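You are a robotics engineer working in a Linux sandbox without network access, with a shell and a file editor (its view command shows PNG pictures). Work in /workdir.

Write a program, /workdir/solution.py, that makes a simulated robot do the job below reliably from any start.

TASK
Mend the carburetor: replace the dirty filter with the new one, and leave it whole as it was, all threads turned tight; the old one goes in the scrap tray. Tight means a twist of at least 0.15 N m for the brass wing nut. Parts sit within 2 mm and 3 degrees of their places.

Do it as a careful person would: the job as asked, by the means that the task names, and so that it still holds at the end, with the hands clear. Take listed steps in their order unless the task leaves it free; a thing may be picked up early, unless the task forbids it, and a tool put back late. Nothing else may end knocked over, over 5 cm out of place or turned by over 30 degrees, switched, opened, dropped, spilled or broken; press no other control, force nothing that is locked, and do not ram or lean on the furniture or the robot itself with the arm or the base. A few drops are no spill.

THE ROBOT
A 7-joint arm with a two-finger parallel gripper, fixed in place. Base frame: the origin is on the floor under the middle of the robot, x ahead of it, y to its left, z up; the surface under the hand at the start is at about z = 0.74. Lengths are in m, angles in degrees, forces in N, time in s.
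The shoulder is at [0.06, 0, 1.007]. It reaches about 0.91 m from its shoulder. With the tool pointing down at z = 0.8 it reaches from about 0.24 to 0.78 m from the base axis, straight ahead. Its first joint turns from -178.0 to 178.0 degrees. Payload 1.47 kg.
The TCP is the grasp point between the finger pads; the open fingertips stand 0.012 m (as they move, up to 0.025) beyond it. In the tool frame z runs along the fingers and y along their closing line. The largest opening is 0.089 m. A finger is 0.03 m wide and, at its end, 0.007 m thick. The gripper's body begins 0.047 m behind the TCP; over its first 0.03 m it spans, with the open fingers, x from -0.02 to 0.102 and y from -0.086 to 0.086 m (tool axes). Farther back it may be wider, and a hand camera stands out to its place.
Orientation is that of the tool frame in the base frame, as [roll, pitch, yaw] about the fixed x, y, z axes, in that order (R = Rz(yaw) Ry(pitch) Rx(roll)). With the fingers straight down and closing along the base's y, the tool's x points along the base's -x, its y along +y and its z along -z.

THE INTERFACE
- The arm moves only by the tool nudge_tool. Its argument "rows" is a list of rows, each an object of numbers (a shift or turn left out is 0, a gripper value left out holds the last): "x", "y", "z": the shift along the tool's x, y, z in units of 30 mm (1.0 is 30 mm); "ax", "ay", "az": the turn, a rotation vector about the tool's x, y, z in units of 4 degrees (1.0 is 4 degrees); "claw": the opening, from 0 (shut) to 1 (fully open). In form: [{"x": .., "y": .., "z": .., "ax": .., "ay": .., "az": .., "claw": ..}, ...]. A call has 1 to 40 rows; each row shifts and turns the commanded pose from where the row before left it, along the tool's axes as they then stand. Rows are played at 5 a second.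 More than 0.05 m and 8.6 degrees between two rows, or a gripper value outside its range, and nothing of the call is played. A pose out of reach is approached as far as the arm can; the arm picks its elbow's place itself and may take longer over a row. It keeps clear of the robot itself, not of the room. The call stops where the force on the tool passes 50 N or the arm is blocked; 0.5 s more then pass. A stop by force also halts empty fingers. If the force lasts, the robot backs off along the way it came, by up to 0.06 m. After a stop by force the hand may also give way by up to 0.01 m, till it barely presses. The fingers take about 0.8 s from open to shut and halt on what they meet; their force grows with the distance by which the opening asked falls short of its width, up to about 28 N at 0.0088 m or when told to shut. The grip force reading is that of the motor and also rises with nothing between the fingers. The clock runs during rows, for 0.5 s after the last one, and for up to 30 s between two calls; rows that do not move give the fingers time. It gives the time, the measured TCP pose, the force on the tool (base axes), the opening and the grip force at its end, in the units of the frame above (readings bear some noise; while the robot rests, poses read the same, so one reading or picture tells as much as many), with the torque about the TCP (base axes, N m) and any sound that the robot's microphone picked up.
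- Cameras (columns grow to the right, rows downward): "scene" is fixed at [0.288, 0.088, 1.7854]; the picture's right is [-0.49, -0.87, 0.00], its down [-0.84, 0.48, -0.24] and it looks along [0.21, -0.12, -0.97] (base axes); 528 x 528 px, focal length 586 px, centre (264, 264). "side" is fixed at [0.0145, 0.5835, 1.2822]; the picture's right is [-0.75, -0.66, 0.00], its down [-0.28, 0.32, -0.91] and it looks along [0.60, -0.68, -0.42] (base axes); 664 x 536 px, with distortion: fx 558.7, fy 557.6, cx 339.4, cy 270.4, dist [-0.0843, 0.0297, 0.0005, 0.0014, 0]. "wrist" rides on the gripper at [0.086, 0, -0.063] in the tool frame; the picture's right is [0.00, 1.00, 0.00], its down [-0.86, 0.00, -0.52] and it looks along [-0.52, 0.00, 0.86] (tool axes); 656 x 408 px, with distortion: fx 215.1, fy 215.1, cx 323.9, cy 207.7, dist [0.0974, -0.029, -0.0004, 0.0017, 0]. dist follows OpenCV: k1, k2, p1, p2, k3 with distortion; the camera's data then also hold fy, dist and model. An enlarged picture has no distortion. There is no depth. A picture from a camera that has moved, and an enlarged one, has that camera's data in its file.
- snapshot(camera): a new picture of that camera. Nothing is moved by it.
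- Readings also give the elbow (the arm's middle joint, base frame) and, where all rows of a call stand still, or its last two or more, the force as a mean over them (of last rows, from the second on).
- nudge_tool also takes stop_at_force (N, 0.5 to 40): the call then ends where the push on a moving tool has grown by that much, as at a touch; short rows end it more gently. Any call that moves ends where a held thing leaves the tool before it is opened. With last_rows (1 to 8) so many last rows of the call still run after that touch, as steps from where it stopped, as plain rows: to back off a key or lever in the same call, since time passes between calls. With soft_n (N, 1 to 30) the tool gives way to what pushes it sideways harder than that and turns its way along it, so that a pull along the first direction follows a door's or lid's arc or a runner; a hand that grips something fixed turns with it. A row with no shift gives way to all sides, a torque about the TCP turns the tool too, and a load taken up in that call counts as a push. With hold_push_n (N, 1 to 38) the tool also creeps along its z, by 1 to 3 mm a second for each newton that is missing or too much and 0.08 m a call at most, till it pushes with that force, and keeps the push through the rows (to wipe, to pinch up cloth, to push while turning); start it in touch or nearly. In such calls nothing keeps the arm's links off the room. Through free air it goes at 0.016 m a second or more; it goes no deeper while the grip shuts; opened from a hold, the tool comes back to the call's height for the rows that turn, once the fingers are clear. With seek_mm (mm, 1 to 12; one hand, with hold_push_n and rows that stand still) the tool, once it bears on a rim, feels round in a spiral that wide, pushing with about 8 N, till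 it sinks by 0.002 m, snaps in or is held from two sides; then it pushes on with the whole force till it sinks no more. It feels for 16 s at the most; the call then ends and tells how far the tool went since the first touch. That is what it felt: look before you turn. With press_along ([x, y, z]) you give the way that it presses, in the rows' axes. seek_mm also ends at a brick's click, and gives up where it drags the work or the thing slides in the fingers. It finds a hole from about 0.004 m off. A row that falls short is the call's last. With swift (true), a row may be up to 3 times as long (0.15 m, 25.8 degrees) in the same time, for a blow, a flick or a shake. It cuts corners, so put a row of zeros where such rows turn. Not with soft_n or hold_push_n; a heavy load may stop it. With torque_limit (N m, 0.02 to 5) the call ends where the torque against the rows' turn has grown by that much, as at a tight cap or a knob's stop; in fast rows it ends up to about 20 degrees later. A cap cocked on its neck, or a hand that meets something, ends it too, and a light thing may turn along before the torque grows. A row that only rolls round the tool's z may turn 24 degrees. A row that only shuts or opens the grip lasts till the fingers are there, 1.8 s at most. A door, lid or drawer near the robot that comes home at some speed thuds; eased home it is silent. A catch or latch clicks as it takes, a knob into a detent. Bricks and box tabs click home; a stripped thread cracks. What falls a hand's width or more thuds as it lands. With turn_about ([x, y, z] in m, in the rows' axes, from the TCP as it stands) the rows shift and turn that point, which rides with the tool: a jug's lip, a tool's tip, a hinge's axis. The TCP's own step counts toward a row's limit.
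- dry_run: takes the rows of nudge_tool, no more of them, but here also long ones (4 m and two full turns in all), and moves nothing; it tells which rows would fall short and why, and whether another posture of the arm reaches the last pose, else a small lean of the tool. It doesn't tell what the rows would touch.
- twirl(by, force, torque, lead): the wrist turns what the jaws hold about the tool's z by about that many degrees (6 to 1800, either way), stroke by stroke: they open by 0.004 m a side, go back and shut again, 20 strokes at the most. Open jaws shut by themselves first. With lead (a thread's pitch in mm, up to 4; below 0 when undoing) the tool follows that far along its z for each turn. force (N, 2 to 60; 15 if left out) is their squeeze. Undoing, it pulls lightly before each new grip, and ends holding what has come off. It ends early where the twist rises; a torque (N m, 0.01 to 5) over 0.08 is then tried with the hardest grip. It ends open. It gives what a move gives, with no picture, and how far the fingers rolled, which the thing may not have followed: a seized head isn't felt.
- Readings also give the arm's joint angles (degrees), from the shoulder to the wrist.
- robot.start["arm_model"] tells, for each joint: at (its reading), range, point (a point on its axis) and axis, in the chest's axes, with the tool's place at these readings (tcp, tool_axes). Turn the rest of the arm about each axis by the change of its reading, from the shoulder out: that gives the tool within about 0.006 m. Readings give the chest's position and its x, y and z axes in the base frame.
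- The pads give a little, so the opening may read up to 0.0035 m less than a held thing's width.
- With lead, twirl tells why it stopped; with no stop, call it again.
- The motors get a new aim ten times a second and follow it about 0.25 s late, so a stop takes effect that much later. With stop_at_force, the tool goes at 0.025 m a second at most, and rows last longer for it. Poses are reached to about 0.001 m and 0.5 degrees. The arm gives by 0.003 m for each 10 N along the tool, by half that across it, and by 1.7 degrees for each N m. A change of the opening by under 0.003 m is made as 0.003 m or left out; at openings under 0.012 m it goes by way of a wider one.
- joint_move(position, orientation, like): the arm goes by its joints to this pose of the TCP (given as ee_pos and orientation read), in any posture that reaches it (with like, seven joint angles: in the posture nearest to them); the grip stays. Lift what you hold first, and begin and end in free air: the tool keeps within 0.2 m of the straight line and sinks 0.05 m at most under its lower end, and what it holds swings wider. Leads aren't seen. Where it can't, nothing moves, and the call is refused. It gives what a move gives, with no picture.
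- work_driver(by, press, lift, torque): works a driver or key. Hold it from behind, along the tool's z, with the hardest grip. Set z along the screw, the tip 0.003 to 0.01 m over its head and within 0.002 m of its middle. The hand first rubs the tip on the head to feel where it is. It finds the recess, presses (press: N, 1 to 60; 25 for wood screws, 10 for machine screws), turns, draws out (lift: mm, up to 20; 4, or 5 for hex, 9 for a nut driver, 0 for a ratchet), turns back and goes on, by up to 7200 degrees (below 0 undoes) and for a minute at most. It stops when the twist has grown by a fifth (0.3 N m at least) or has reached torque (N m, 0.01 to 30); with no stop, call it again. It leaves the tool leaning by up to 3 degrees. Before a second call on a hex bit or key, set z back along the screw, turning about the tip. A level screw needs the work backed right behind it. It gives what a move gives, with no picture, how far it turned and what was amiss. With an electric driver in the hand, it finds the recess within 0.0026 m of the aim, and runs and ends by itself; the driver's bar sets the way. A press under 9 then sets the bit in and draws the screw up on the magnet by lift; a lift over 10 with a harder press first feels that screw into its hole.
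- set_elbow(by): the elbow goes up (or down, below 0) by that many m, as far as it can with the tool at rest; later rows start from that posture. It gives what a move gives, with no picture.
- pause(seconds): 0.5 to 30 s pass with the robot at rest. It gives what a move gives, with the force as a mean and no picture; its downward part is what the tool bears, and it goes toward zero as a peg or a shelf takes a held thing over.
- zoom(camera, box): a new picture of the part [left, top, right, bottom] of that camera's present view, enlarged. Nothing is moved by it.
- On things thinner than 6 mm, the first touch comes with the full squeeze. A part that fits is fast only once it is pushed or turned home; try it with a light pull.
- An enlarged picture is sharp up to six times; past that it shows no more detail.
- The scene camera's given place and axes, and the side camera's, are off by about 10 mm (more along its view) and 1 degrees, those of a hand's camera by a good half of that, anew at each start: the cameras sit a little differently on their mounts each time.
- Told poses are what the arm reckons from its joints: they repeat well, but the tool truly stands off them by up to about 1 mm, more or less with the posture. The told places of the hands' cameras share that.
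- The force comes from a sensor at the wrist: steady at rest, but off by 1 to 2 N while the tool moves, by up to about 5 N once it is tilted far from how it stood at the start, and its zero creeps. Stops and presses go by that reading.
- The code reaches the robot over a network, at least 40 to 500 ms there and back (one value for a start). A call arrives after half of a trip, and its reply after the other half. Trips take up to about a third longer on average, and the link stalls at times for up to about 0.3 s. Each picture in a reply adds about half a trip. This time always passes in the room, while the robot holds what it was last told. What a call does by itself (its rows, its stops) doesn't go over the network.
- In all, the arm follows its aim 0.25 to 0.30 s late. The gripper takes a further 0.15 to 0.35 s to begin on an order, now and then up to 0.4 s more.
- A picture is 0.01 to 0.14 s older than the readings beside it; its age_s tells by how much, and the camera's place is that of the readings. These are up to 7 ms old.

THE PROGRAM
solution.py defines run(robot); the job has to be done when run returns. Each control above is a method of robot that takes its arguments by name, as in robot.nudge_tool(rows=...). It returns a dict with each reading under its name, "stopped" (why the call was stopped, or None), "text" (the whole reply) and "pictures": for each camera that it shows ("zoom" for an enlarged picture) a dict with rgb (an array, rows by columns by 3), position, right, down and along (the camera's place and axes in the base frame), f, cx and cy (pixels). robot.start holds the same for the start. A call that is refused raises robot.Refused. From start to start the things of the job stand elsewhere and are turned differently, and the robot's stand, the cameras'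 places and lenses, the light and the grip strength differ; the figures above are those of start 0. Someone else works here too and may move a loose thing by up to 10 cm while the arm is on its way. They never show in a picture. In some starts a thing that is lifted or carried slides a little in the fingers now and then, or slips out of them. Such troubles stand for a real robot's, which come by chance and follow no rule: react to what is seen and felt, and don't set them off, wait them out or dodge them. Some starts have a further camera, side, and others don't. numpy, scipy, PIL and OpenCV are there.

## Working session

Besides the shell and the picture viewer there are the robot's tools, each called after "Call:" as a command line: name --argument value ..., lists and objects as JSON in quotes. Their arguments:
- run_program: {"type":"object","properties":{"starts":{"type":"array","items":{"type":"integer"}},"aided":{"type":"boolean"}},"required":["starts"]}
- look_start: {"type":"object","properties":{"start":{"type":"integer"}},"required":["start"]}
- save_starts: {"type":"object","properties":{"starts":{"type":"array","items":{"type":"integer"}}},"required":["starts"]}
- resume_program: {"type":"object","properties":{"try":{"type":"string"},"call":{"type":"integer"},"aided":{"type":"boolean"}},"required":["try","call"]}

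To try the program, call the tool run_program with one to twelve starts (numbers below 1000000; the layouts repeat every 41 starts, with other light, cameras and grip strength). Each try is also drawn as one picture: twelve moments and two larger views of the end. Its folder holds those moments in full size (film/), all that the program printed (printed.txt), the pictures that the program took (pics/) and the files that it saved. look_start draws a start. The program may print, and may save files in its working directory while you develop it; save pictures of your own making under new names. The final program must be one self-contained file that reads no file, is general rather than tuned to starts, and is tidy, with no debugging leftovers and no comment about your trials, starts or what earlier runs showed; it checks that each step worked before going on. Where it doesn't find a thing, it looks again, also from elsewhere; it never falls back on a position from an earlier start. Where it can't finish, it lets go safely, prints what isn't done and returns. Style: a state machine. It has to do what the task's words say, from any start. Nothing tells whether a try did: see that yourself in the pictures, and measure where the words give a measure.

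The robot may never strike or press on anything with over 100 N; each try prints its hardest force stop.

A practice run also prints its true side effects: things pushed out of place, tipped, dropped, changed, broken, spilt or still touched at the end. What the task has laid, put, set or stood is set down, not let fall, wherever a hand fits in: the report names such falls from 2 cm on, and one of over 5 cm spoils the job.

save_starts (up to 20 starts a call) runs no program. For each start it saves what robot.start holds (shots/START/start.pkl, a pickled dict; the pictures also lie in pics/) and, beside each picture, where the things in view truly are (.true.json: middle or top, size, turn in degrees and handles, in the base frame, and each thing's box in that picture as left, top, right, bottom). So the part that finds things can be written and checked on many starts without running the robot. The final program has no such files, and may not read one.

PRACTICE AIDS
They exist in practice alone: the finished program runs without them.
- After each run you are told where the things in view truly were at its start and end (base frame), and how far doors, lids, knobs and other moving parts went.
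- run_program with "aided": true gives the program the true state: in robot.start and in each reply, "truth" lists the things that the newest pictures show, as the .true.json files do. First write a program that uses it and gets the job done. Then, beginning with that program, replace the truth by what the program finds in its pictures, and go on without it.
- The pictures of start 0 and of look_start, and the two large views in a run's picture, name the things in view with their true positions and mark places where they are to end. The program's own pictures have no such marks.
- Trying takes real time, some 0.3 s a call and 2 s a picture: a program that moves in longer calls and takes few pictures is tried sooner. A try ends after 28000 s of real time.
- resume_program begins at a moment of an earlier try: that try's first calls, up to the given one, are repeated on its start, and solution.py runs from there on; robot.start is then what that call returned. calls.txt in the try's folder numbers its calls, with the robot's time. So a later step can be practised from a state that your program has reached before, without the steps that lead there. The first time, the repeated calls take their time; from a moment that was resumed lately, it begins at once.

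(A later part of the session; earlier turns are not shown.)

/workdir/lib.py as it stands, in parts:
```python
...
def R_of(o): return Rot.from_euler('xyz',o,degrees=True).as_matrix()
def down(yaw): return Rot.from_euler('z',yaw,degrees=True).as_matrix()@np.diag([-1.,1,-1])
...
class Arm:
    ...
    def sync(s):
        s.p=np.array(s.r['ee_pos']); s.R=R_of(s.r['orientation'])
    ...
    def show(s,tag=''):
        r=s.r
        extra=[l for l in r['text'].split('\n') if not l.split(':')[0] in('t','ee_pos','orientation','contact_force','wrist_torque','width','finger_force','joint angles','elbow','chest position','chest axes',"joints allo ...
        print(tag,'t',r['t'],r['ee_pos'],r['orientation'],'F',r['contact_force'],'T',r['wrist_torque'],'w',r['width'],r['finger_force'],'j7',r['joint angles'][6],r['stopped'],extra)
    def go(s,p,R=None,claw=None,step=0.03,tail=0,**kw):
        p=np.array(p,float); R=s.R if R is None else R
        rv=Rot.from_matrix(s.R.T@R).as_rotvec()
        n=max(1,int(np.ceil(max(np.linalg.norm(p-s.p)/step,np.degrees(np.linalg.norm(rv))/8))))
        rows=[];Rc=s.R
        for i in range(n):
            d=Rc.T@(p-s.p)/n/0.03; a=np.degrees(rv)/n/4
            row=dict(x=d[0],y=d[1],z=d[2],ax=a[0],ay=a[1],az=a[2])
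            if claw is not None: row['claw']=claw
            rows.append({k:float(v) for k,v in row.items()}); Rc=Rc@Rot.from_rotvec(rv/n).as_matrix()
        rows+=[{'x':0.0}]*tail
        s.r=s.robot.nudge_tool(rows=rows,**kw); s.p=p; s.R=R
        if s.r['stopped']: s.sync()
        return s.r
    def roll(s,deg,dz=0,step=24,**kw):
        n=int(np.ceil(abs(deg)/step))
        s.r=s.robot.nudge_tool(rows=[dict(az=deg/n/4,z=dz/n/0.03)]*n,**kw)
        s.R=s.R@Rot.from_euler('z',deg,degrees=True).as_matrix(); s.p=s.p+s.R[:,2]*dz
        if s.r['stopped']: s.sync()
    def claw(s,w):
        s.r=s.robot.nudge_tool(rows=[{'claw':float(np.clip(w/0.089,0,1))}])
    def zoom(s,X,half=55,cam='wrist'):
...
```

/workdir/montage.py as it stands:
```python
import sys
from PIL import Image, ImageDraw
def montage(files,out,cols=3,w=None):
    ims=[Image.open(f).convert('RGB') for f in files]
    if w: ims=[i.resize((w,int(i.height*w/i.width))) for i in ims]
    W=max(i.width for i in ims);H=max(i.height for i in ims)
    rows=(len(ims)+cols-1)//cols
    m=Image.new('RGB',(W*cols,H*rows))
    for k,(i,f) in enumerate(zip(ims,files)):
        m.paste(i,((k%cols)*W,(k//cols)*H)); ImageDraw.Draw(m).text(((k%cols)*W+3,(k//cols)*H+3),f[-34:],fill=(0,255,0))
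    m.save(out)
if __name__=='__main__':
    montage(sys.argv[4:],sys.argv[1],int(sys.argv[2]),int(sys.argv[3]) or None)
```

Call:
run_program --starts '[0]' --aided true

```text
start 0: the program ran to its end; ended at 65 s after 54 calls; force stops 0; side effects: none; picture: runs/004_start0/film.png
truly, at the start (base frame, m): new filter middle [0.499, 0.182, 0.762], turned 104.0 degrees; air cleaner cover middle [0.59, 0.02, 0.886], turned -90.0 degrees; brass wing nut middle [0.59, 0.02, 0.905], turned -90.0 degrees; dirty filter middle [0.59, 0.02, 0.858], turned -90.0 degrees; scrap tray top [0.59, -0.24, 0.744], turned -90.0 degrees; scrap tray middle [0.59, -0.24, 0.755], turned -90.0 degrees
truly, at the end (base frame, m): new filter middle [0.499, 0.182, 0.762], turned 104.0 degrees; air cleaner cover middle [0.59, 0.02, 0.886], turned -90.0 degrees; brass wing nut middle [0.59, 0.02, 0.905], turned -90.0 degrees; dirty filter middle [0.59, 0.02, 0.858], turned -90.0 degrees; scrap tray top [0.59, -0.24, 0.744], turned -90.0 degrees; leaflet middle [0.85, 0.077, 0.873], turned -81.0 degrees; scrap tray middle [0.59, -0.24, 0.755], turned -90.0 degrees
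T [0.02, -0.03, -0.01] w 0.04 0.1 j7 173.7 None []
dx t 40.3 [0.4207, -0.0502, 0.772] [180.0, 0.0, 180.0] F [-0.3, -0.4, -0.1] T [0.06, -0.04, 0.0] w 0.04 0.0 j7 173.9 None []
dx t 41.2 [0.4207, -0.0502, 0.772] [180.0, 0.0, 180.0] F [-0.2, -0.3, 0.1] T [0.05, -0.02, 0.0] w 0.04 0.0 j7 173.9 None []
dx t 42.0 [0.4207, -0.0502, 0.772] [180.0, 0.0, 180.0] F [-0.2, -0.4, 0.0] T [0.05, -0.02, -0.01] w 0.04 0.1 j7 173.9 None []
dx t 42.8 [0.4216, -0.0507, 0.7722] [180.0, 0.0, 180.0] F [-0.1, -0.4, 0.1] T [0.06, -0.01, 0.0] w 0.04 0.1 j7 173.9 None []
dx t 43.6 [0.4216, -0.0506, 0.7722] [180.0, 0.0, 180.0] F [-0.2, -0.3, 0.2] T [0.06, -0.02, 0.0] w 0.04 0.1 j7 173.9 None []
-dx t 44.5 [0.4216, -0.0506, 0.7722] [180.0, 0.0, 180.0] F [-0.1, -0.3, 0.3] T [0.04, -0.01, 0.0] w 0.04 0.0 j7 173.9 None []
-dx t 45.3 [0.4208, -0.05, 0.7719] [180.0, 0.0, 180.0] F [0.0, -0.2, 0.2] T [0.03, -0.01, 0.0] w 0.04 0.1 j7 173.9 None []
-dx t 46.1 [0.4208, -0.0501, 0.772] [180.0, 0.0, 180.0] F [-0.1, -0.2, 0.3] T [0.03, -0.02, 0.01] w 0.04 0.1 j7 173.9 None []
-dx t 46.9 [0.4208, -0.0501, 0.772] [180.0, 0.0, 180.0] F [-0.1, -0.2, 0.3] T [0.04, -0.02, 0.0] w 0.04 0.1 j7 173.9 None []
-dx t 47.8 [0.4208, -0.0501, 0.772] [180.0, 0.0, 180.0] F [-0.2, -0.2, 0.3] T [0.02, -0.03, 0.0] w 0.04 0.0 j7 173.9 None []
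-dx t 48.6 [0.4194, -0.0505, 0.772] [180.0, 0.0, 180.0] F [0.0, -0.5, 0.2] T [0.07, 0.0, 0.0] w 0.04 0.0 j7 173.7 None []
dy t 49.5 [0.4197, -0.0495, 0.7721] [180.0, 0.0, 180.0] F [0.0, -0.4, 0.3] T [0.05, 0.0, 0.0] w 0.04 0.1 j7 173.9 None []
dy t 50.3 [0.4196, -0.0496, 0.7721] [180.0, 0.0, 180.0] F [0.0, -0.5, 0.3] T [0.07, 0.01, 0.0] w 0.04 0.1 j7 173.9 None []
dy t 51.1 [0.4197, -0.0496, 0.7721] [180.0, 0.0, 180.0] F [-0.1, -0.5, 0.3] T [0.08, -0.01, 0.0] w 0.04 0.0 j7 173.9 None []
dy t 51.9 [0.4196, -0.0496, 0.7721] [180.0, 0.0, 180.0] F [0.1, -0.5, 0.2] T [0.07, 0.02, 0.0] w 0.04 0.0 j7 173.9 None []
 pause t 54.5 [0.4197, -0.0496, 0.7721] [180.0, 0.0, 180.0] F [0.0, -0.4, 0.3] T [0.06, 0.0, 0.0] w 0.04 0.2 j7 173.9 None ['mean force: [-0.01, -0.41, 0.29]']
cover top t 63.5 [0.5396, 0.0196, 0.9071] [-179.9, 0.0, 180.0] F [-0.3, -0.4, 1.0] T [0.07, 0.0, 0.0] w 0.0 22.0 j7 162.4 stopped in row 9: the force on the tool changed by as much as was asked; the commanded pose now lies on the row's line, as far along as the tool got ["stopped in row 9: the force on the tool changed by as much as was asked; the commanded pose now lies on the row's line, as far along as the tool got"]
```

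```bash
cd /workdir; d=$(ls -d runs/* | tail -1); echo $d; head -30 $d/printed.txt; python3 montage.py view/m.png 2 0 $(ls $d/pics/*.png | grep -v 000_)
```

```text
runs/004_start0
go t 2.6 [0.421, -0.0492, 0.8999] [-179.9, -0.1, -180.0] F [0.2, 0.0, -0.1] T [0.0, 0.03, 0.0] w 0.0887 0.0 j7 161.6 None []
go t 4.3 [0.4206, -0.05, 0.7751] [180.0, -0.1, 179.9] F [0.4, -0.8, 0.3] T [0.09, 0.06, 0.0] w 0.0887 0.1 j7 175.2 None []
claw 0.089 t 5.1 [0.4202, -0.0497, 0.7753] [180.0, -0.1, -180.0] F [-0.1, -0.2, 0.1] T [0.03, -0.01, 0.01] w 0.0887 0.1 j7 175.2 None ['mean force: [-0.02, -0.2, 0.11]']
 touch t 8.6 [0.421, -0.0499, 0.7521] [180.0, 0.0, -180.0] F [-0.1, -0.3, 0.4] T [0.02, -0.01, 0.01] w 0.0887 0.1 j7 176.3 stopped in row 14: the force on the tool changed by as much as was asked; the commanded pose now lies on the row's line, as far along as the tool got ["stopped in row 14: the force on the tool changed by as much as was asked; the commanded pose now lies on the row's line, as far along as the tool got"]
 pause t 9.7 [0.4209, -0.0498, 0.7521] [180.0, 0.0, -180.0] F [0.0, 0.0, 0.2] T [0.01, 0.0, -0.01] w 0.0887 0.5 j7 176.3 None ['mean force: [0.08, -0.06, 0.33]']
 up t 10.7 [0.4197, -0.05, 0.7717] [180.0, -0.1, -180.0] F [0.0, -0.6, 0.1] T [0.09, 0.01, 0.01] w 0.0887 0.1 j7 174.0 None []
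claw 0.060 t 12.1 [0.4197, -0.0499, 0.7722] [180.0, 0.0, -180.0] F [0.0, -0.1, 0.1] T [0.02, 0.0, 0.0] w 0.06 0.1 j7 174.0 None ['mean force: [0.0, -0.22, 0.04]']
 touch t 14.3 [0.4201, -0.0499, 0.7608] [180.0, 0.0, -180.0] F [0.2, -0.1, 0.7] T [0.01, 0.0, 0.0] w 0.06 0.2 j7 175.1 stopped in row 8: the force on the tool changed by as much as was asked; the commanded pose now lies on the row's line, as far along as the tool got ["stopped in row 8: the force on the tool changed by as much as was asked; the commanded pose now lies on the row's line, as far along as the tool got"]
 pause t 15.4 [0.42, -0.0498, 0.7608] [180.0, 0.0, -180.0] F [0.3, 0.0, 0.6] T [0.01, 0.02, 0.0] w 0.06 0.3 j7 175.1 None ['mean force: [0.18, -0.13, 0.7]']
 up t 16.2 [0.4192, -0.0498, 0.7715] [180.0, 0.0, -180.0] F [0.0, -0.3, -0.1] T [0.05, 0.01, 0.0] w 0.06 0.0 j7 173.9 None []
claw 0.040 t 17.6 [0.4194, -0.0498, 0.7716] [180.0, 0.0, -180.0] F [0.1, -0.2, -0.2] T [0.02, 0.03, -0.01] w 0.04 0.2 j7 174.0 None ['mean force: [0.02, -0.22, -0.19]']
 touch t 19.5 [0.4194, -0.0497, 0.7639] [180.0, 0.0, -180.0] F [0.2, -0.2, 0.5] T [0.03, 0.0, 0.0] w 0.04 0.1 j7 174.7 stopped in row 6: the force on the tool changed by as much as was asked; the commanded pose now lies on the row's line, as far along as the tool got ["stopped in row 6: the force on the tool changed by as much as was asked; the commanded pose now lies on the row's line, as far along as the tool got"]
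 pause t 20.6 [0.4194, -0.0497, 0.7639] [180.0, 0.0, -180.0] F [0.0, -0.1, 0.3] T [0.01, -0.02, 0.0] w 0.04 0.0 j7 174.7 None ['mean force: [0.09, -0.17, 0.45]']
 up t 21.4 [0.42, -0.0503, 0.772] [180.0, 0.0, -180.0] F [0.1, -0.2, -0.1] T [0.03, 0.01, 0.0] w 0.04 0.1 j7 173.8 None []
claw 0.020 t 22.7 [0.4201, -0.0503, 0.7721] [180.0, 0.0, -180.0] F [-0.2, -0.2, -0.1] T [0.03, -0.02, -0.01] w 0.02 0.1 j7 173.8 None ['mean force: [-0.04, -0.27, -0.07]']
 touch t 24.4 [0.4199, -0.0502, 0.765] [180.0, 0.0, -180.0] F [0.0, 0.0, 0.5] T [0.01, -0.01, 0.0] w 0.02 0.0 j7 174.5 stopped in row 5: the force on the tool changed by as much as was asked; the commanded pose now lies on the row's line, as far along as the tool got ["stopped in row 5: the force on the tool changed by as much as was asked; the commanded pose now lies on the row's line, as far along as the tool got"]
 pause t 25.6 [0.4199, -0.0502, 0.765] [180.0, 0.0, -180.0] F [0.0, -0.1, 0.2] T [0.02, -0.01, 0.0] w 0.02 0.1 j7 174.5 None ['mean force: [-0.07, -0.08, 0.29]']
 up t 26.4 [0.4195, -0.0504, 0.7716] [180.0, 0.0, -180.0] F [-0.2, -0.3, -0.2] T [0.04, 0.0, 0.0] w 0.02 0.1 j7 173.8 None []
claw 0.012 t 27.6 [0.4199, -0.0504, 0.7718] [180.0, 0.0, -180.0] F [0.1, -0.2, -0.1] T [0.03, 0.02, 0.0] w 0.012 0.0 j7 173.9 None ['mean force: [0.05, -0.18, -0.06]']
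 touch t 29.3 [0.4201, -0.0504, 0.765] [180.0, 0.0, -180.0] F [-0.1, -0.4, 0.0] T [0.05, -0.01, 0.0] w 0.012 0.1 j7 174.5 stopped in row 6: the force on the tool changed by as much as was asked; the commanded pose now lies on the row's line, as far along as the tool got ["stopped in row 6: the force on the tool changed by as much as was asked; the commanded pose now lies on the row's line, as far along as the tool got"]
 pause t 30.4 [0.4202, -0.0504, 0.765] [180.0, 0.0, -180.0] F [-0.1, -0.5, 0.0] T [0.08, -0.01, 0.01] w 0.012 0.0 j7 174.5 None ['mean force: [-0.12, -0.44, 0.08]']
 up t 31.2 [0.4199, -0.0495, 0.772] [180.0, 0.0, -180.0] F [-0.2, -0.4, 0.5] T [0.06, -0.03, 0.0] w 0.012 0.2 j7 173.9 None []
claw 0.000 t 32.5 [0.4197, -0.0496, 0.772] [180.0, 0.0, -180.0] F [0.0, -0.3, 0.2] T [0.04, 0.0, 0.0] w 0.0 22.8 j7 173.9 None ['mean force: [-0.1, -0.27, 0.16]']
 touch t 34.3 [0.4202, -0.0495, 0.7641] [180.0, 0.0, -180.0] F [-0.3, -0.1, 0.7] T [0.03, -0.01, 0.0] w 0.0 22.9 j7 174.7 stopped in row 6: the force on the tool changed by as much as was asked; the commanded pose now lies on the row's line, as far along as the tool got ["stopped in row 6: the force on the tool changed by as much as was asked; the commanded pose now lies on the row's line, as far along as the tool got"]
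 pause t 35.4 [0.4201, -0.0495, 0.7641] [180.0, 0.0, -180.0] F [0.0, -0.2, 0.3] T [0.04, -0.01, 0.01] w 0.0 22.7 j7 174.7 None ['mean force: [0.0, -0.24, 0.28]']
 up t 36.3 [0.4193, -0.0506, 0.772] [180.0, 0.1, 180.0] F [-0.2, -0.2, 0.1] T [0.03, -0.03, -0.01] w 0.0 22.1 j7 173.7 None []
dx t 39.5 [0.4194, -0.0506, 0.7719] [180.0, 0.0, 180.0] F [-0.3, -0.1, 0.0] T [0.02, -0.03, -0.01] w 0.04 0.1 j7 173.7 None []
dx t 40.3 [0.4207, -0.0502, 0.772] [180.0, 0.0, 180.0] F [-0.3, -0.4, -0.1] T [0.06, -0.04, 0.0] w 0.04 0.0 j7 173.9 None []
dx t 41.2 [0.4207, -0.0502, 0.772] [180.0, 0.0, 180.0] F [-0.2, -0.3, 0.1] T [0.05, -0.02, 0.0] w 0.04 0.0 j7 173.9 None []
dx t 42.0 [0.4207, -0.0502, 0.772] [180.0, 0.0, 180.0] F [-0.2, -0.4, 0.0] T [0.05, -0.02, -0.01] w 0.04 0.1 j7 173.9 None []
```

View /workdir/view/m.png

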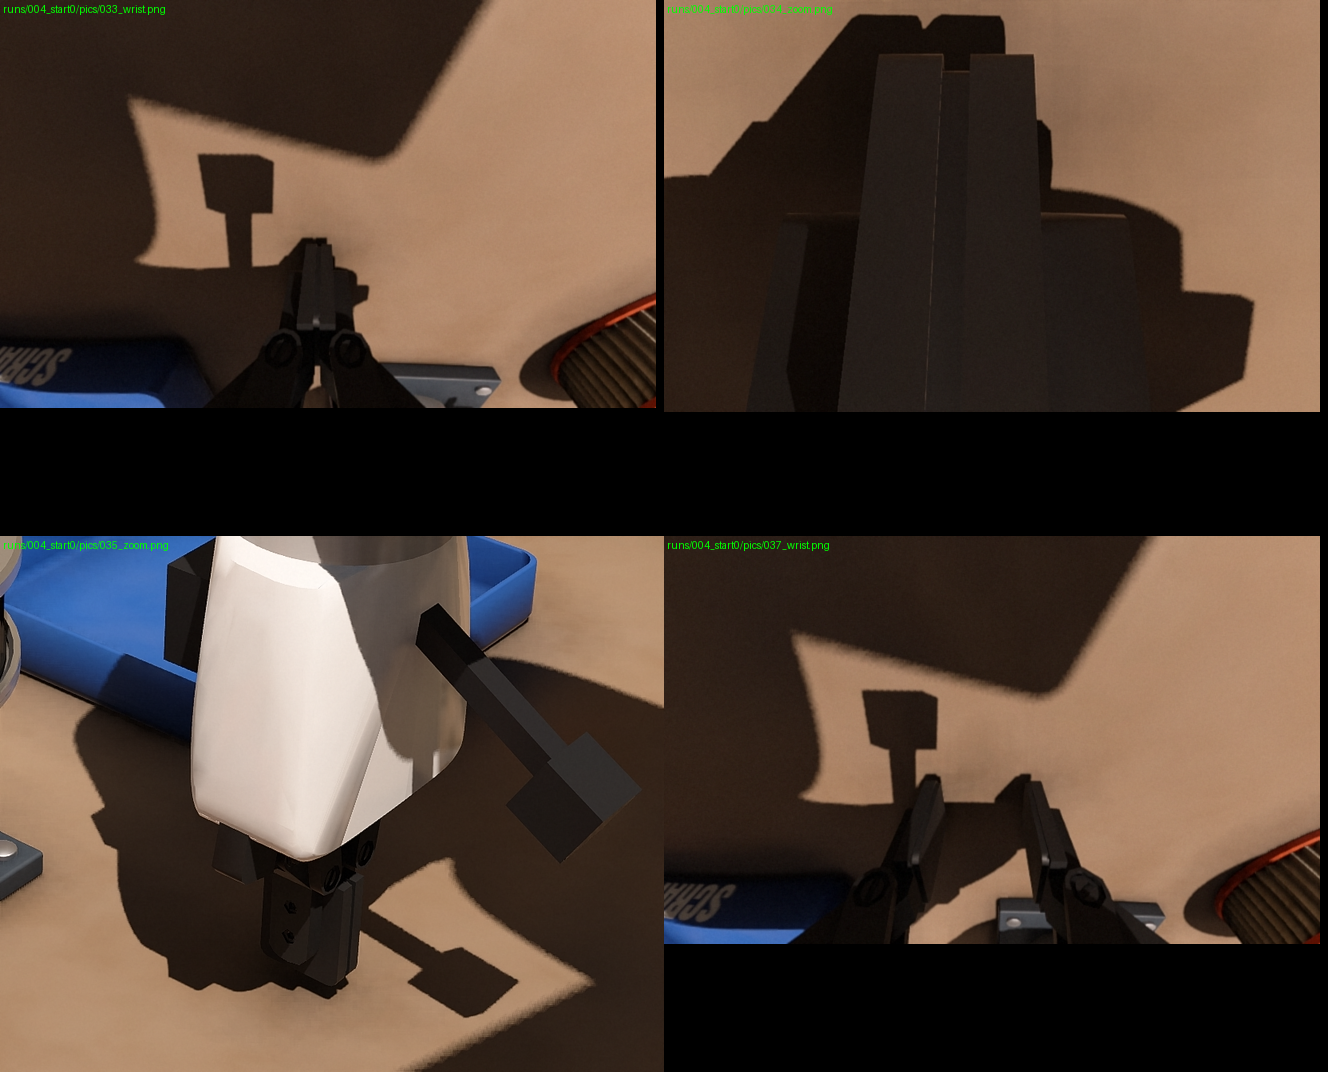

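```bash
cd /workdir; sed -i "s/r\['stopped'\],extra)/[e[:150] for e in extra if not e.startswith('mean force')] or '', (r['stopped'] or '')[:0])/" lib.py; cat > exp.py <<'E'
def nut(r):
    return [(o['centre'],o['yaw'],o['tilt']) for o in r.get('truth',[]) if o['name']=='brass wing nut']
def run(robot):
    a=Arm(robot)
    c=np.array([0.59,0.02,0])
    a.go(c+[0,0,0.97],down(90),claw=0.03/0.089); a.show('go')
    a.go(c+[0,0,0.9235],step=0.01); a.show('go')
    a.zoom(c+[0,0,0.905],55)
    a.claw(0); a.show('grip')
    a.zoom(c+[0,0,0.905],55)
    a.zoom(c+[0,0,0.905],55,'side')
    for i in range(3):
        a.r=robot.twirl(by=-360,force=20,lead=-1.0); a.show('twirl'); print(a.r['text'][-600:] if i==0 else '')
        a.zoom(c+[0,0,0.905],55)
        z=robot.zoom(camera='side',box=[250,230,350,320]); print(nut(z))
E
cat lib.py exp.py > solution.py
```

```text
(no output)
```

Call:
run_program --starts '[0]' --aided true

```text
start 0: the program ran to its end; ended at 109 s after 15 calls; force stops 0; side effects: none; picture: runs/005_start0/film.png
truly, at the start (base frame, m): new filter middle [0.499, 0.182, 0.762], turned 104.0 degrees; air cleaner cover middle [0.59, 0.02, 0.886], turned -90.0 degrees; brass wing nut middle [0.59, 0.02, 0.905], turned -90.0 degrees; dirty filter middle [0.59, 0.02, 0.858], turned -90.0 degrees; scrap tray top [0.59, -0.24, 0.744], turned -90.0 degrees; scrap tray middle [0.59, -0.24, 0.755], turned -90.0 degrees
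truly, at the end (base frame, m): new filter middle [0.499, 0.182, 0.762], turned 104.0 degrees; air cleaner cover middle [0.59, 0.02, 0.886], turned -90.0 degrees; brass wing nut middle [0.59, 0.02, 0.905], turned 103.0 degrees; dirty filter middle [0.59, 0.02, 0.858], turned -90.0 degrees; scrap tray top [0.59, -0.24, 0.744], turned -90.0 degrees; leaflet middle [0.85, 0.077, 0.873], turned -81.0 degrees; scrap tray middle [0.59, -0.24, 0.755], turned -90.0 degrees
go t 3.1 [0.5899, 0.0207, 0.9705] [-179.8, -0.2, -90.1] F [0.1, 0.0, 0.0] T [0.0, 0.01, 0.0] w 0.03 0.0 j7 99.1  
go t 4.8 [0.5898, 0.0203, 0.924] [-179.8, -0.2, -90.2] F [0.2, 0.0, 0.1] T [0.0, 0.03, 0.0] w 0.03 0.0 j7 101.4  
grip t 6.4 [0.5896, 0.0204, 0.9241] [-179.8, -0.2, -90.2] F [-0.6, -0.2, 0.2] T [0.03, 0.03, 0.0] w 0.0127 27.3 j7 101.4  
twirl t 38.7 [0.5898, 0.0198, 0.9251] [-179.9, 0.3, 87.4] F [0.0, -0.4, 0.1] T [0.06, 0.02, 0.0] w 0.0195 0.1 j7 -71.7 ['fingers rolled: -360.0', 'strokes: 4'] 
t: 38.7
ee_pos: [0.5898, 0.0198, 0.9251]
orientation: [-179.9, 0.3, 87.4]
contact_force: [0.0, -0.4, 0.1]
mean force: [0.03, -0.28, 0.07]
wrist_torque: [0.06, 0.02, 0.0]
width: 0.0195
finger_force: 0.1
joint angles: [-44.8, 21.3, 53.1, 106.2, -19.5, 62.1, -71.7]
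elbow: [0.1859, -0.066, 1.2691]
chest position: [-0.0001, -0.0, 1.0068]
chest axes: [[1.0, 0.0, 0.0], [0.0, 1.0, 0.0], [0.0, 0.0, 1.0]]
fingers rolled: -360.0
strokes: 4
[([0.59, 0.02, 0.905], 103.0, 0)]
twirl t 74.4 [0.59, 0.0195, 0.9266] [-179.9, 0.4, 87.6] F [-0.2, -0.1, 0.3] T [0.01, -0.02, 0.0] w 0.0195 0.1 j7 -76.3 ['fingers rolled: -360.0', 'strokes: 4'] 

[([0.59, 0.02, 0.905], 103.0, 0)]
twirl t 108.5 [0.5897, 0.0196, 0.9276] [179.8, 0.8, 87.0] F [-0.3, -0.2, 0.4] T [0.03, -0.03, 0.0] w 0.0195 0.0 j7 -78.4 ['fingers rolled: -360.0', 'strokes: 4'] 

[([0.59, 0.02, 0.905], 103.0, 0)]
```

```bash
cd /workdir; d=$(ls -d runs/* | tail -1); echo $d;  python3 montage.py view/m.png 3 500 $(ls $d/pics/*.png | grep -v 000_)
```

```text
runs/005_start0
```

View /workdir/view/m.png

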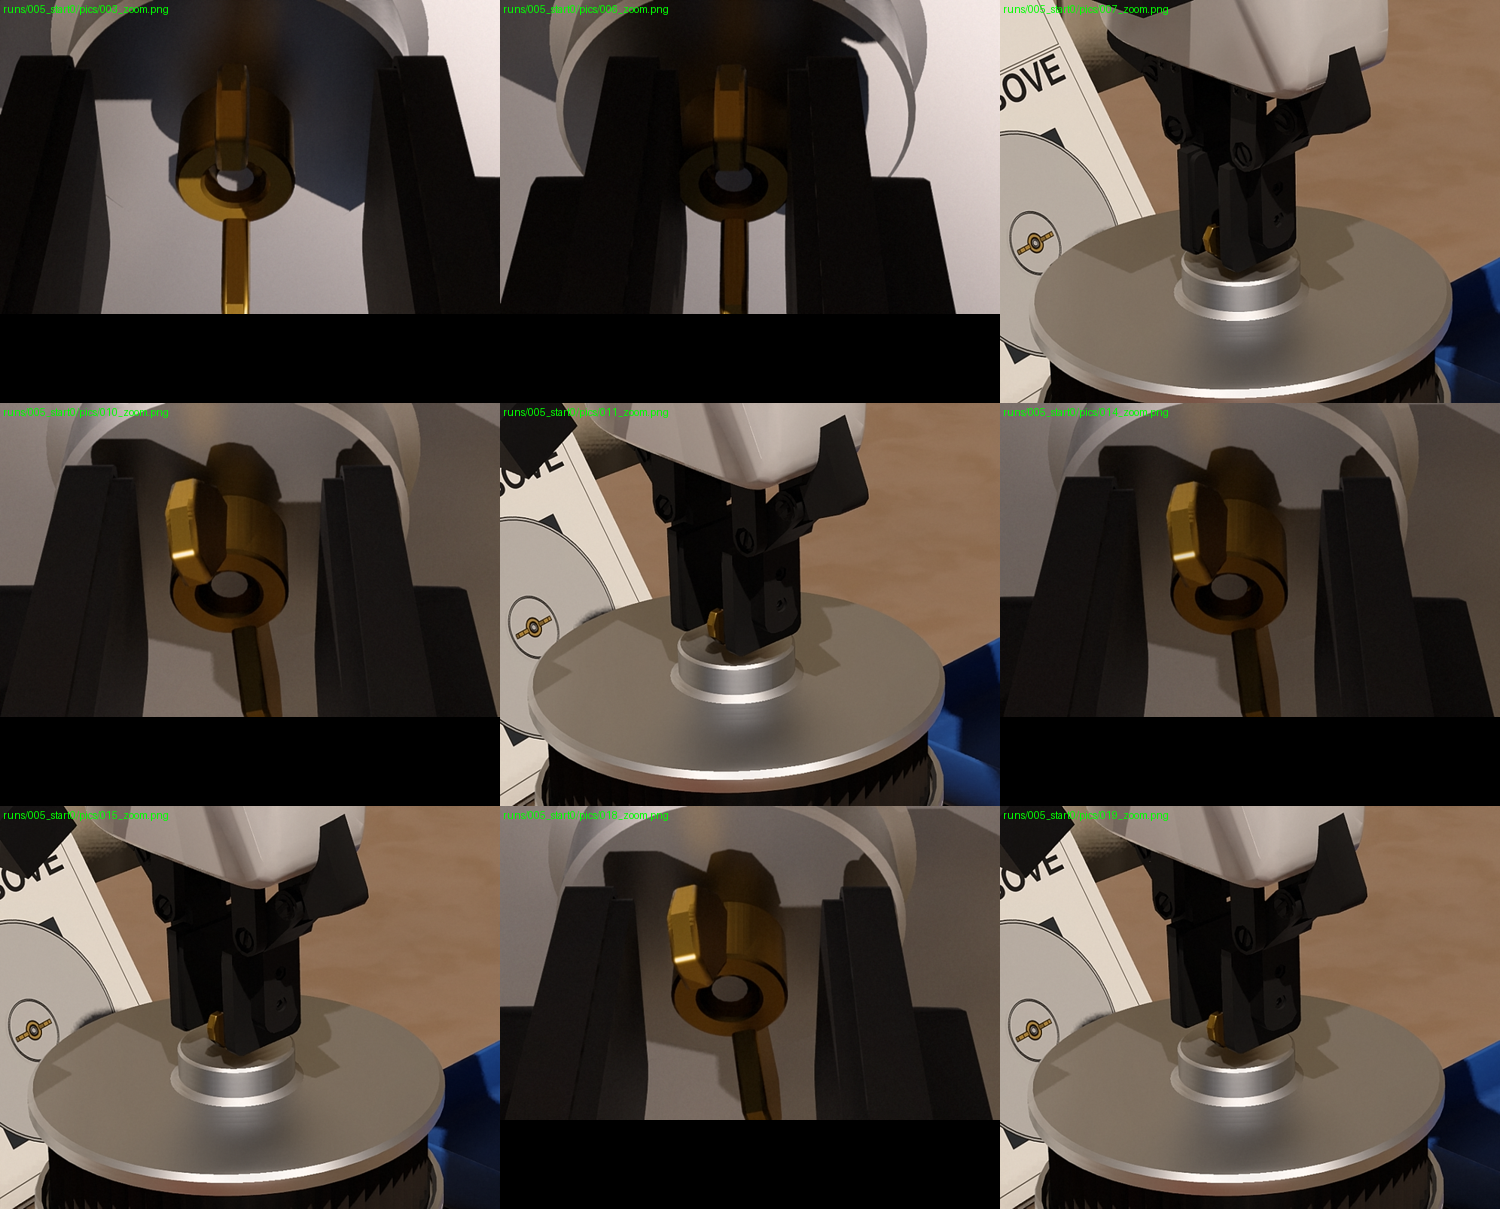

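```bash
cd /workdir; cat > exp.py <<'E'
def nut(r):
    return [(o['centre'],o['yaw'],o['tilt']) for o in r.get('truth',[]) if o['name']=='brass wing nut']
def run(robot):
    a=Arm(robot)
    c=np.array([0.59,0.02,0])
    a.go(c+[0,0,0.97],down(90),claw=0.05/0.089)
    z=0.9225
    a.go(c+[0,0,z],step=0.01)
    a.claw(0); a.show('grip')
    for k in range(5):
        a.roll(-3); a.show('  r')
    a.roll(-165,-0.0005); a.show('roll')
    for i in range(20):
        p=a.p.copy()
        a.go(p+[0,0,0.004],step=0.001,stop_at_force=4); a.show(' pull%d'%i)
        zz=robot.zoom(camera='side',box=[250,230,350,320]); print(nut(zz))
        if not a.r['stopped']: break
        a.go(p)
        a.claw(0.05)
        a.roll(180)
        z+=0.0005
        a.go(c+[0,0,z],down(90))
        a.claw(0)
        a.roll(-180,-0.0005); a.show('roll')
    a.go(a.p+[0,0,0.02],step=0.005); a.show('up')
    a.zoom(c+[0,0,0.915],70)
    zz=robot.zoom(camera='side',box=[250,230,350,320]); print(nut(zz))
E
sed -i "s/print(tag,'t',r\['t'\],/print(tag,int(r['t']),/; s/e\[:150\]/e[:60]/" lib.py
cat lib.py exp.py > solution.py
```

```text
(no output)
```

Call:
run_program --starts '[0]' --aided true

```text
start 0: the program ran to its end; ended at 152 s after 110 calls; force stops 0; side effects: air nut is still touched; picture: runs/006_start0/film.png
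truly, at the start (base frame, m): new filter middle [0.499, 0.182, 0.762], turned 104.0 degrees; air cleaner cover middle [0.59, 0.02, 0.886], turned -90.0 degrees; brass wing nut middle [0.59, 0.02, 0.905], turned -90.0 degrees; dirty filter middle [0.59, 0.02, 0.858], turned -90.0 degrees; scrap tray top [0.59, -0.24, 0.744], turned -90.0 degrees; scrap tray middle [0.59, -0.24, 0.755], turned -90.0 degrees
truly, at the end (base frame, m): new filter middle [0.499, 0.182, 0.762], turned 104.0 degrees; air cleaner cover middle [0.59, 0.02, 0.886], turned -90.0 degrees; brass wing nut middle [0.59, 0.025, 0.936], turned 75.0 degrees; dirty filter middle [0.59, 0.02, 0.858], turned -90.0 degrees; scrap tray top [0.59, -0.24, 0.744], turned -90.0 degrees; leaflet middle [0.85, 0.077, 0.873], turned -81.0 degrees; scrap tray middle [0.59, -0.24, 0.755], turned -90.0 degrees
, 0.908], -105.0, 0)]
roll 80 [0.5897, 0.0184, 0.9259] [-179.9, -0.2, 90.1] F [0.1, -3.0, 0.1] T [-0.01, -0.03, -0.02] w 0.0125 27.7 j7 -68.5  
 pull6 81 [0.5896, 0.0184, 0.9259] [-179.9, -0.2, 90.1] F [1.2, -2.6, 0.0] T [-0.02, -0.01, 0.0] w 0.0125 27.8 j7 -68.5 ['stopped in row 5: the force on the tool changed by as much a'] 
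[([0.59, 0.02, 0.908], 75.0, 0)]
roll 91 [0.5899, 0.0168, 0.9262] [-179.9, 0.4, 89.4] F [-2.3, -6.4, 0.2] T [-0.14, -0.01, -0.02] w 0.0125 28.4 j7 -68.5  
 pull7 93 [0.5899, 0.0168, 0.9262] [-179.9, 0.4, 89.4] F [-0.3, -0.3, 0.2] T [0.0, -0.04, 0.0] w 0.0125 27.9 j7 -68.6 ['stopped in row 5: the force on the tool changed by as much a'] 
[([0.59, 0.02, 0.909], -105.0, 0)]
roll 103 [0.5899, 0.019, 0.9267] [-180.0, 0.1, 90.1] F [-1.6, -2.6, 0.3] T [-0.03, -0.02, -0.02] w 0.0125 28.6 j7 -69.9  
 pull8 104 [0.5899, 0.019, 0.9267] [-180.0, 0.0, 90.0] F [-1.1, -1.6, 0.2] T [-0.01, 0.04, 0.0] w 0.0125 28.3 j7 -69.9 ['stopped in row 4: the force on the tool changed by as much a'] 
[([0.59, 0.02, 0.909], 75.0, 0)]
roll 114 [0.5897, 0.0187, 0.9277] [179.9, 0.3, 90.0] F [-1.5, -3.9, 0.4] T [-0.07, 0.03, -0.02] w 0.0125 27.9 j7 -70.1  
 pull9 115 [0.5897, 0.0187, 0.9277] [179.9, 0.2, 90.1] F [0.4, -2.9, 0.3] T [0.02, -0.05, 0.01] w 0.0125 28.0 j7 -70.2 ['stopped in row 4: the force on the tool changed by as much a'] 
[([0.59, 0.02, 0.91], -105.0, 0)]
roll 125 [0.5899, 0.0166, 0.928] [-179.7, 0.4, 89.5] F [-2.9, -6.4, 0.2] T [-0.1, 0.0, -0.02] w 0.0125 27.2 j7 -70.4  
 pull10 127 [0.5899, 0.0166, 0.928] [-179.8, 0.4, 89.6] F [-0.7, -0.1, 0.2] T [-0.02, -0.06, 0.02] w 0.0125 27.3 j7 -70.6 ['stopped in row 5: the force on the tool changed by as much a'] 
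[([0.59, 0.02, 0.91], 75.0, 0)]
roll 137 [0.5899, 0.0185, 0.9279] [-179.9, 0.2, 90.2] F [-0.4, -3.5, 0.2] T [0.03, -0.04, -0.03] w 0.0125 28.2 j7 -71.4  
 pull11 138 [0.5899, 0.0185, 0.9279] [-179.8, 0.1, 90.3] F [-2.4, -2.5, 0.4] T [0.0, 0.0, 0.01] w 0.0125 28.2 j7 -71.5 ['stopped in row 4: the force on the tool changed by as much a'] 
[([0.59, 0.02, 0.911], -105.0, 0)]
roll 148 [0.5899, 0.0177, 0.9294] [179.9, 0.1, 89.8] F [-1.5, -5.1, 0.7] T [-0.08, -0.02, -0.01] w 0.0125 27.9 j7 -71.8  
 pull12 150 [0.5903, 0.0221, 0.9334] [179.8, -0.3, 89.7] F [-0.3, -0.4, 0.3] T [0.05, -0.04, -0.01] w 0.0125 27.9 j7 -71.8  
[([0.59, 0.025, 0.916], 75.0, 1)]
up 151 [0.5902, 0.0221, 0.9539] [179.8, -0.3, 89.7] F [-0.2, -0.3, 0.0] T [0.05, -0.03, -0.01] w 0.0125 28.3 j7 -72.8  
[([0.59, 0.025, 0.936], 75.0, 1)]
```

```bash
cd /workdir; d=$(ls -d runs/* | tail -1); echo $d; head -14 $d/printed.txt; tail -3 $d/calls.txt; python3 montage.py view/m.png 2 0 $(ls $d/pics/*.png | tail -2)
```

```text
runs/006_start0
grip 6 [0.5897, 0.02, 0.9226] [-179.8, -0.2, -90.1] F [-1.1, -0.1, 0.0] T [0.01, 0.03, 0.0] w 0.0127 28.4 j7 101.3  
  r 7 [0.5897, 0.0199, 0.9226] [-179.8, -0.2, -87.1] F [-0.4, -0.1, -0.2] T [0.0, -0.01, -0.05] w 0.0127 27.9 j7 98.4  
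  r 7 [0.5897, 0.0199, 0.9226] [-179.8, -0.2, -84.2] F [-0.3, 0.0, 0.2] T [-0.01, 0.0, -0.04] w 0.0127 27.6 j7 95.5  
  r 8 [0.5897, 0.0199, 0.9226] [-179.8, -0.2, -80.9] F [0.0, -0.1, -0.1] T [0.02, 0.01, -0.07] w 0.0127 28.0 j7 92.4  
  r 9 [0.5897, 0.0199, 0.9226] [-179.8, -0.2, -78.2] F [0.0, 0.2, 0.1] T [-0.03, 0.01, -0.06] w 0.0127 28.6 j7 89.7  
  r 10 [0.5896, 0.0198, 0.9226] [-179.8, -0.2, -75.3] F [-0.2, -0.2, 0.2] T [0.02, -0.02, -0.1] w 0.0125 27.7 j7 86.9  
roll 13 [0.5898, 0.0197, 0.9231] [179.9, 0.2, 89.9] F [-0.3, -0.3, 0.0] T [-0.02, -0.01, 0.02] w 0.0127 27.5 j7 -65.3  
 pull0 14 [0.5898, 0.0197, 0.9231] [179.9, 0.2, 89.9] F [-1.2, -0.4, 0.0] T [0.0, 0.0, 0.02] w 0.0127 27.9 j7 -65.3 ['stopped in row 3: the force on the tool changed by as much a'] 
[([0.59, 0.02, 0.905], 73.0, 0)]
roll 24 [0.59, 0.0187, 0.9222] [-179.7, 0.1, 90.1] F [-4.6, -2.6, 1.4] T [0.02, 0.02, -0.02] w 0.0125 27.6 j7 -65.9  
 pull1 26 [0.59, 0.0187, 0.9222] [-179.7, 0.0, 90.2] F [-2.8, -2.3, 0.0] T [0.01, 0.05, 0.0] w 0.0125 27.9 j7 -66.0 ['stopped in row 4: the force on the tool changed by as much a'] 
[([0.59, 0.02, 0.906], -106.0, 0)]
roll 36 [0.5897, 0.0179, 0.9244] [180.0, 0.0, 89.8] F [-2.7, -4.2, 1.2] T [-0.08, 0.04, -0.02] w 0.0125 28.3 j7 -66.3  
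 pull2 37 [0.5897, 0.0179, 0.9244] [-180.0, -0.1, 89.9] F [-0.8, -0.6, 0.2] T [0.04, -0.03, 0.02] w 0.0125 28.1 j7 -66.5 ['stopped in row 5: the force on the tool changed by as much a'] 
108 151.8 s nudge_tool
109 151.9 s zoom
110 152.1 s zoom
```

View /workdir/view/m.png

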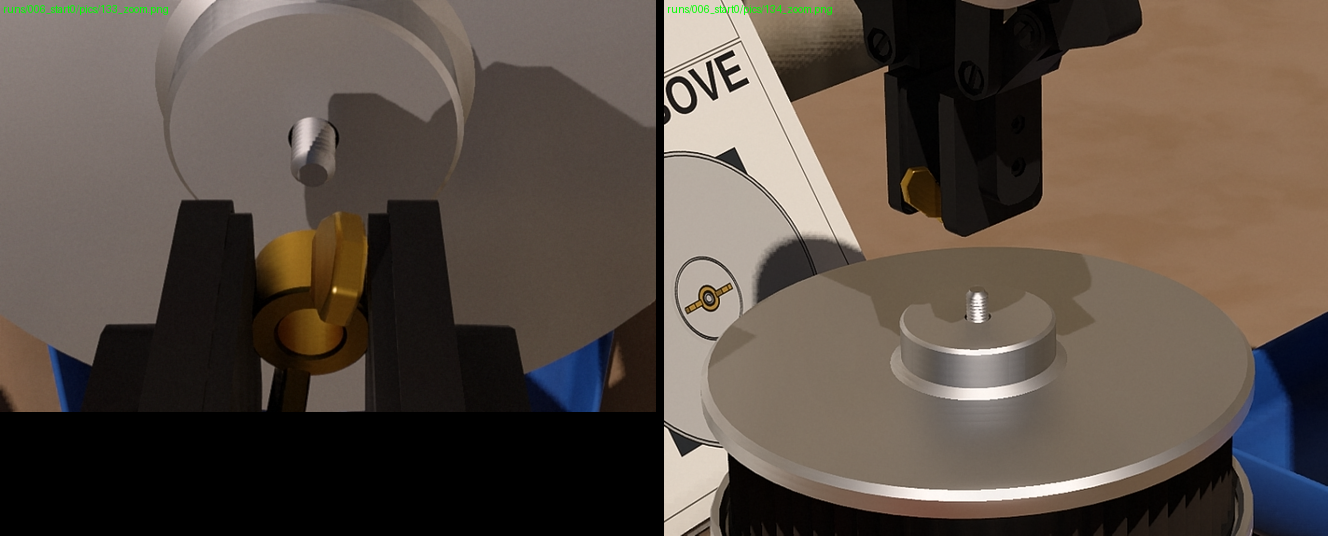

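```bash
cd /workdir; python3 - <<'E'
s=open('lib.py').read()
s=s.replace("""        s.r=s.robot.nudge_tool(rows=rows,**kw); s.p=p; s.R=R
        if s.r['stopped']: s.sync()
""","""        p0=s.p
        s.r=s.robot.nudge_tool(rows=rows,**kw); s.p=p; s.R=R
        if s.r['stopped']:
            d=p-p0; s.p=p0+d*((s.pos-p0)@d)/(d@d)
""")
s+='''
    def settle(s,n=3):
        p,R=s.p.copy(),s.R.copy()
        for i in range(n):
            e=s.pos-s.p; er=Rot.from_matrix(R_of(s.r['orientation'])@s.R.T).as_rotvec()
            if np.linalg.norm(e)<0.0005 and np.degrees(np.linalg.norm(er))<0.25: break
            s.p=s.p+0.6*e; s.R=Rot.from_rotvec(0.6*er).as_matrix()@s.R
            s.go(p,R)
    def pic(s,tag,X=None,half=55,cam='wrist'):
        p=s.robot.snapshot(camera=cam)['pictures'][cam] if X is None else s.zoom(X,half,cam)
        s.n=getattr(s,'n',0)+1
        pickle.dump(dict(p=p,pos=s.pos,R=R_of(s.r['orientation']),w=s.r['width']),open('v%02d_%s.pkl'%(s.n,tag),'wb'))
        return p
def truth(robot,name):
    for cam in('wrist','scene','side'):
        for o in robot.snapshot(camera=cam).get('truth',[]):
            if o['name']==name: return o
'''
open('lib.py','w').write(s)
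E
cat > exp.py <<'E'
def run(robot):
    a=Arm(robot)
    T={o['name']:o for o in robot.start['truth']}
    c=np.array(T['air cleaner cover']['centre'][:2]+[0]); Z=np.array([0,0,1.])
    a.go(c+Z*1.0,down(90),claw=1); a.settle()
    for y in (90,150,210,270):
        if y>90: a.roll(-60)
        a.pic('cal',c+Z*0.885,130); a.pic('calnut',c+Z*0.9,55)
    a.go(c+Z*0.945)
    for y in (270,210,150,90):
        if y<270: a.roll(60)
        a.pic('cal',c+Z*0.885,210); a.pic('calnut',c+Z*0.9,55)
    a.claw(0.05)
    z=0.9225
    a.go(c+Z*z,step=0.01); a.settle()
    a.claw(0); a.show('grip')
    for k in range(10):
        a.roll(-4); print(a.r['wrist_torque'][2],end=' ')
    a.roll(-140,-0.0005); a.show('roll')
    for i in range(20):
        p=a.p.copy()
        if i>8:
            a.go(p+Z*0.004,step=0.001,stop_at_force=4); a.show(' pull%d'%i)
            if not a.r['stopped']: break
            a.go(p)
        a.claw(0.05)
        a.roll(180)
        z+=0.0005
        a.claw(0)
        a.roll(-180,-0.0005)
        if i%3==0: a.show('roll')
    a.go(a.p+Z*0.02,step=0.005); a.show('up')
    a.pic('nuthand',a.pos-Z*0.018,55)
    ns=c+[-0.2,-0.19,0]
    a.go(ns+Z*0.95,down(180)); a.go(ns+Z*0.775); a.go(ns+Z*0.755,step=0.002,stop_at_force=2); a.show('nut down')
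    a.claw(0.04); a.go(ns+Z*0.81); a.pic('nuttable',ns+Z*0.75,55)
    a.go(ns+Z*0.96); a.go(c+Z*0.96,down(180),claw=0.06/0.089)
    a.pic('stud',c+Z*0.9,55)
    a.go(c+Z*(0.8855+0.0239),step=0.01); a.settle(); a.claw(0); a.show('cover grip')
    a.pic('coverhand')
    a.go(a.p+Z*0.04,step=0.004,stop_at_force=15); a.show('cover up')
    a.pic('coverhand')
    cs=c+[-0.2,-0.03,0]
    a.go(a.p+Z*0.02); a.go(cs+Z*a.p[2]); a.go(cs+Z*0.785); a.go(cs+Z*0.76,step=0.002,stop_at_force=3); a.show('cover down')
    a.claw(0.06); a.go(cs+Z*0.86); a.pic('covertable',cs+Z*0.745,140)
    a.go(cs+Z*0.98); a.go(c+Z*0.98); a.pic('dirty',c+Z*0.88,160); a.pic('dirtyside',c+Z*0.86,55,'side')
    g=c+[0,-0.06,0]
    a.go(g+Z*0.93,claw=0.042/0.089); a.go(g+Z*0.88,step=0.005,stop_at_force=6); a.show('at dirty'); a.claw(0); a.show('grip dirty')
    a.go(g+Z*0.96,step=0.005,stop_at_force=20); a.show('dirty up'); a.pic('dirtyhand')
    t=np.array((T['scrap tray'].get('centre'))[:2]+[0])+[0,-0.06,0]
    a.go(t+Z*0.96); a.go(t+Z*0.80); a.go(t+Z*0.76,step=0.002,stop_at_force=3); a.show('dirty down')
    a.claw(0.036); a.go(t+Z*0.96); a.pic('tray')
    a.go(c+Z*0.96); a.pic('base',c+Z*0.84,140); a.pic('baseside',c+Z*0.86,55,'side')
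    f=np.array(T['new filter']['centre'][:2]+[0])
    a.go(f+Z*0.96); a.pic('newtable',f+Z*0.785,130)
    g=f+[0,0.06,0]
    a.go(g+Z*0.85,claw=0.045/0.089); a.go(g+Z*0.785,step=0.005,stop_at_force=6); a.claw(0); a.show('grip new')
    a.go(g+Z*0.96); a.pic('newhand'); a.show('new up')
    g=c+[0,0.06,0]
    a.go(g+Z*0.96); a.go(g+Z*0.895); a.settle(); a.pic('newhand'); a.go(g+Z*0.87,step=0.002,stop_at_force=4); a.show('new down')
    a.claw(0.04); a.go(g+Z*0.98); a.go(c+Z*0.98); a.pic('newon',c+Z*0.88,160); a.pic('newside',c+Z*0.86,55,'side')
E
cat lib.py exp.py > solution.py
```

```text
(no output)
```

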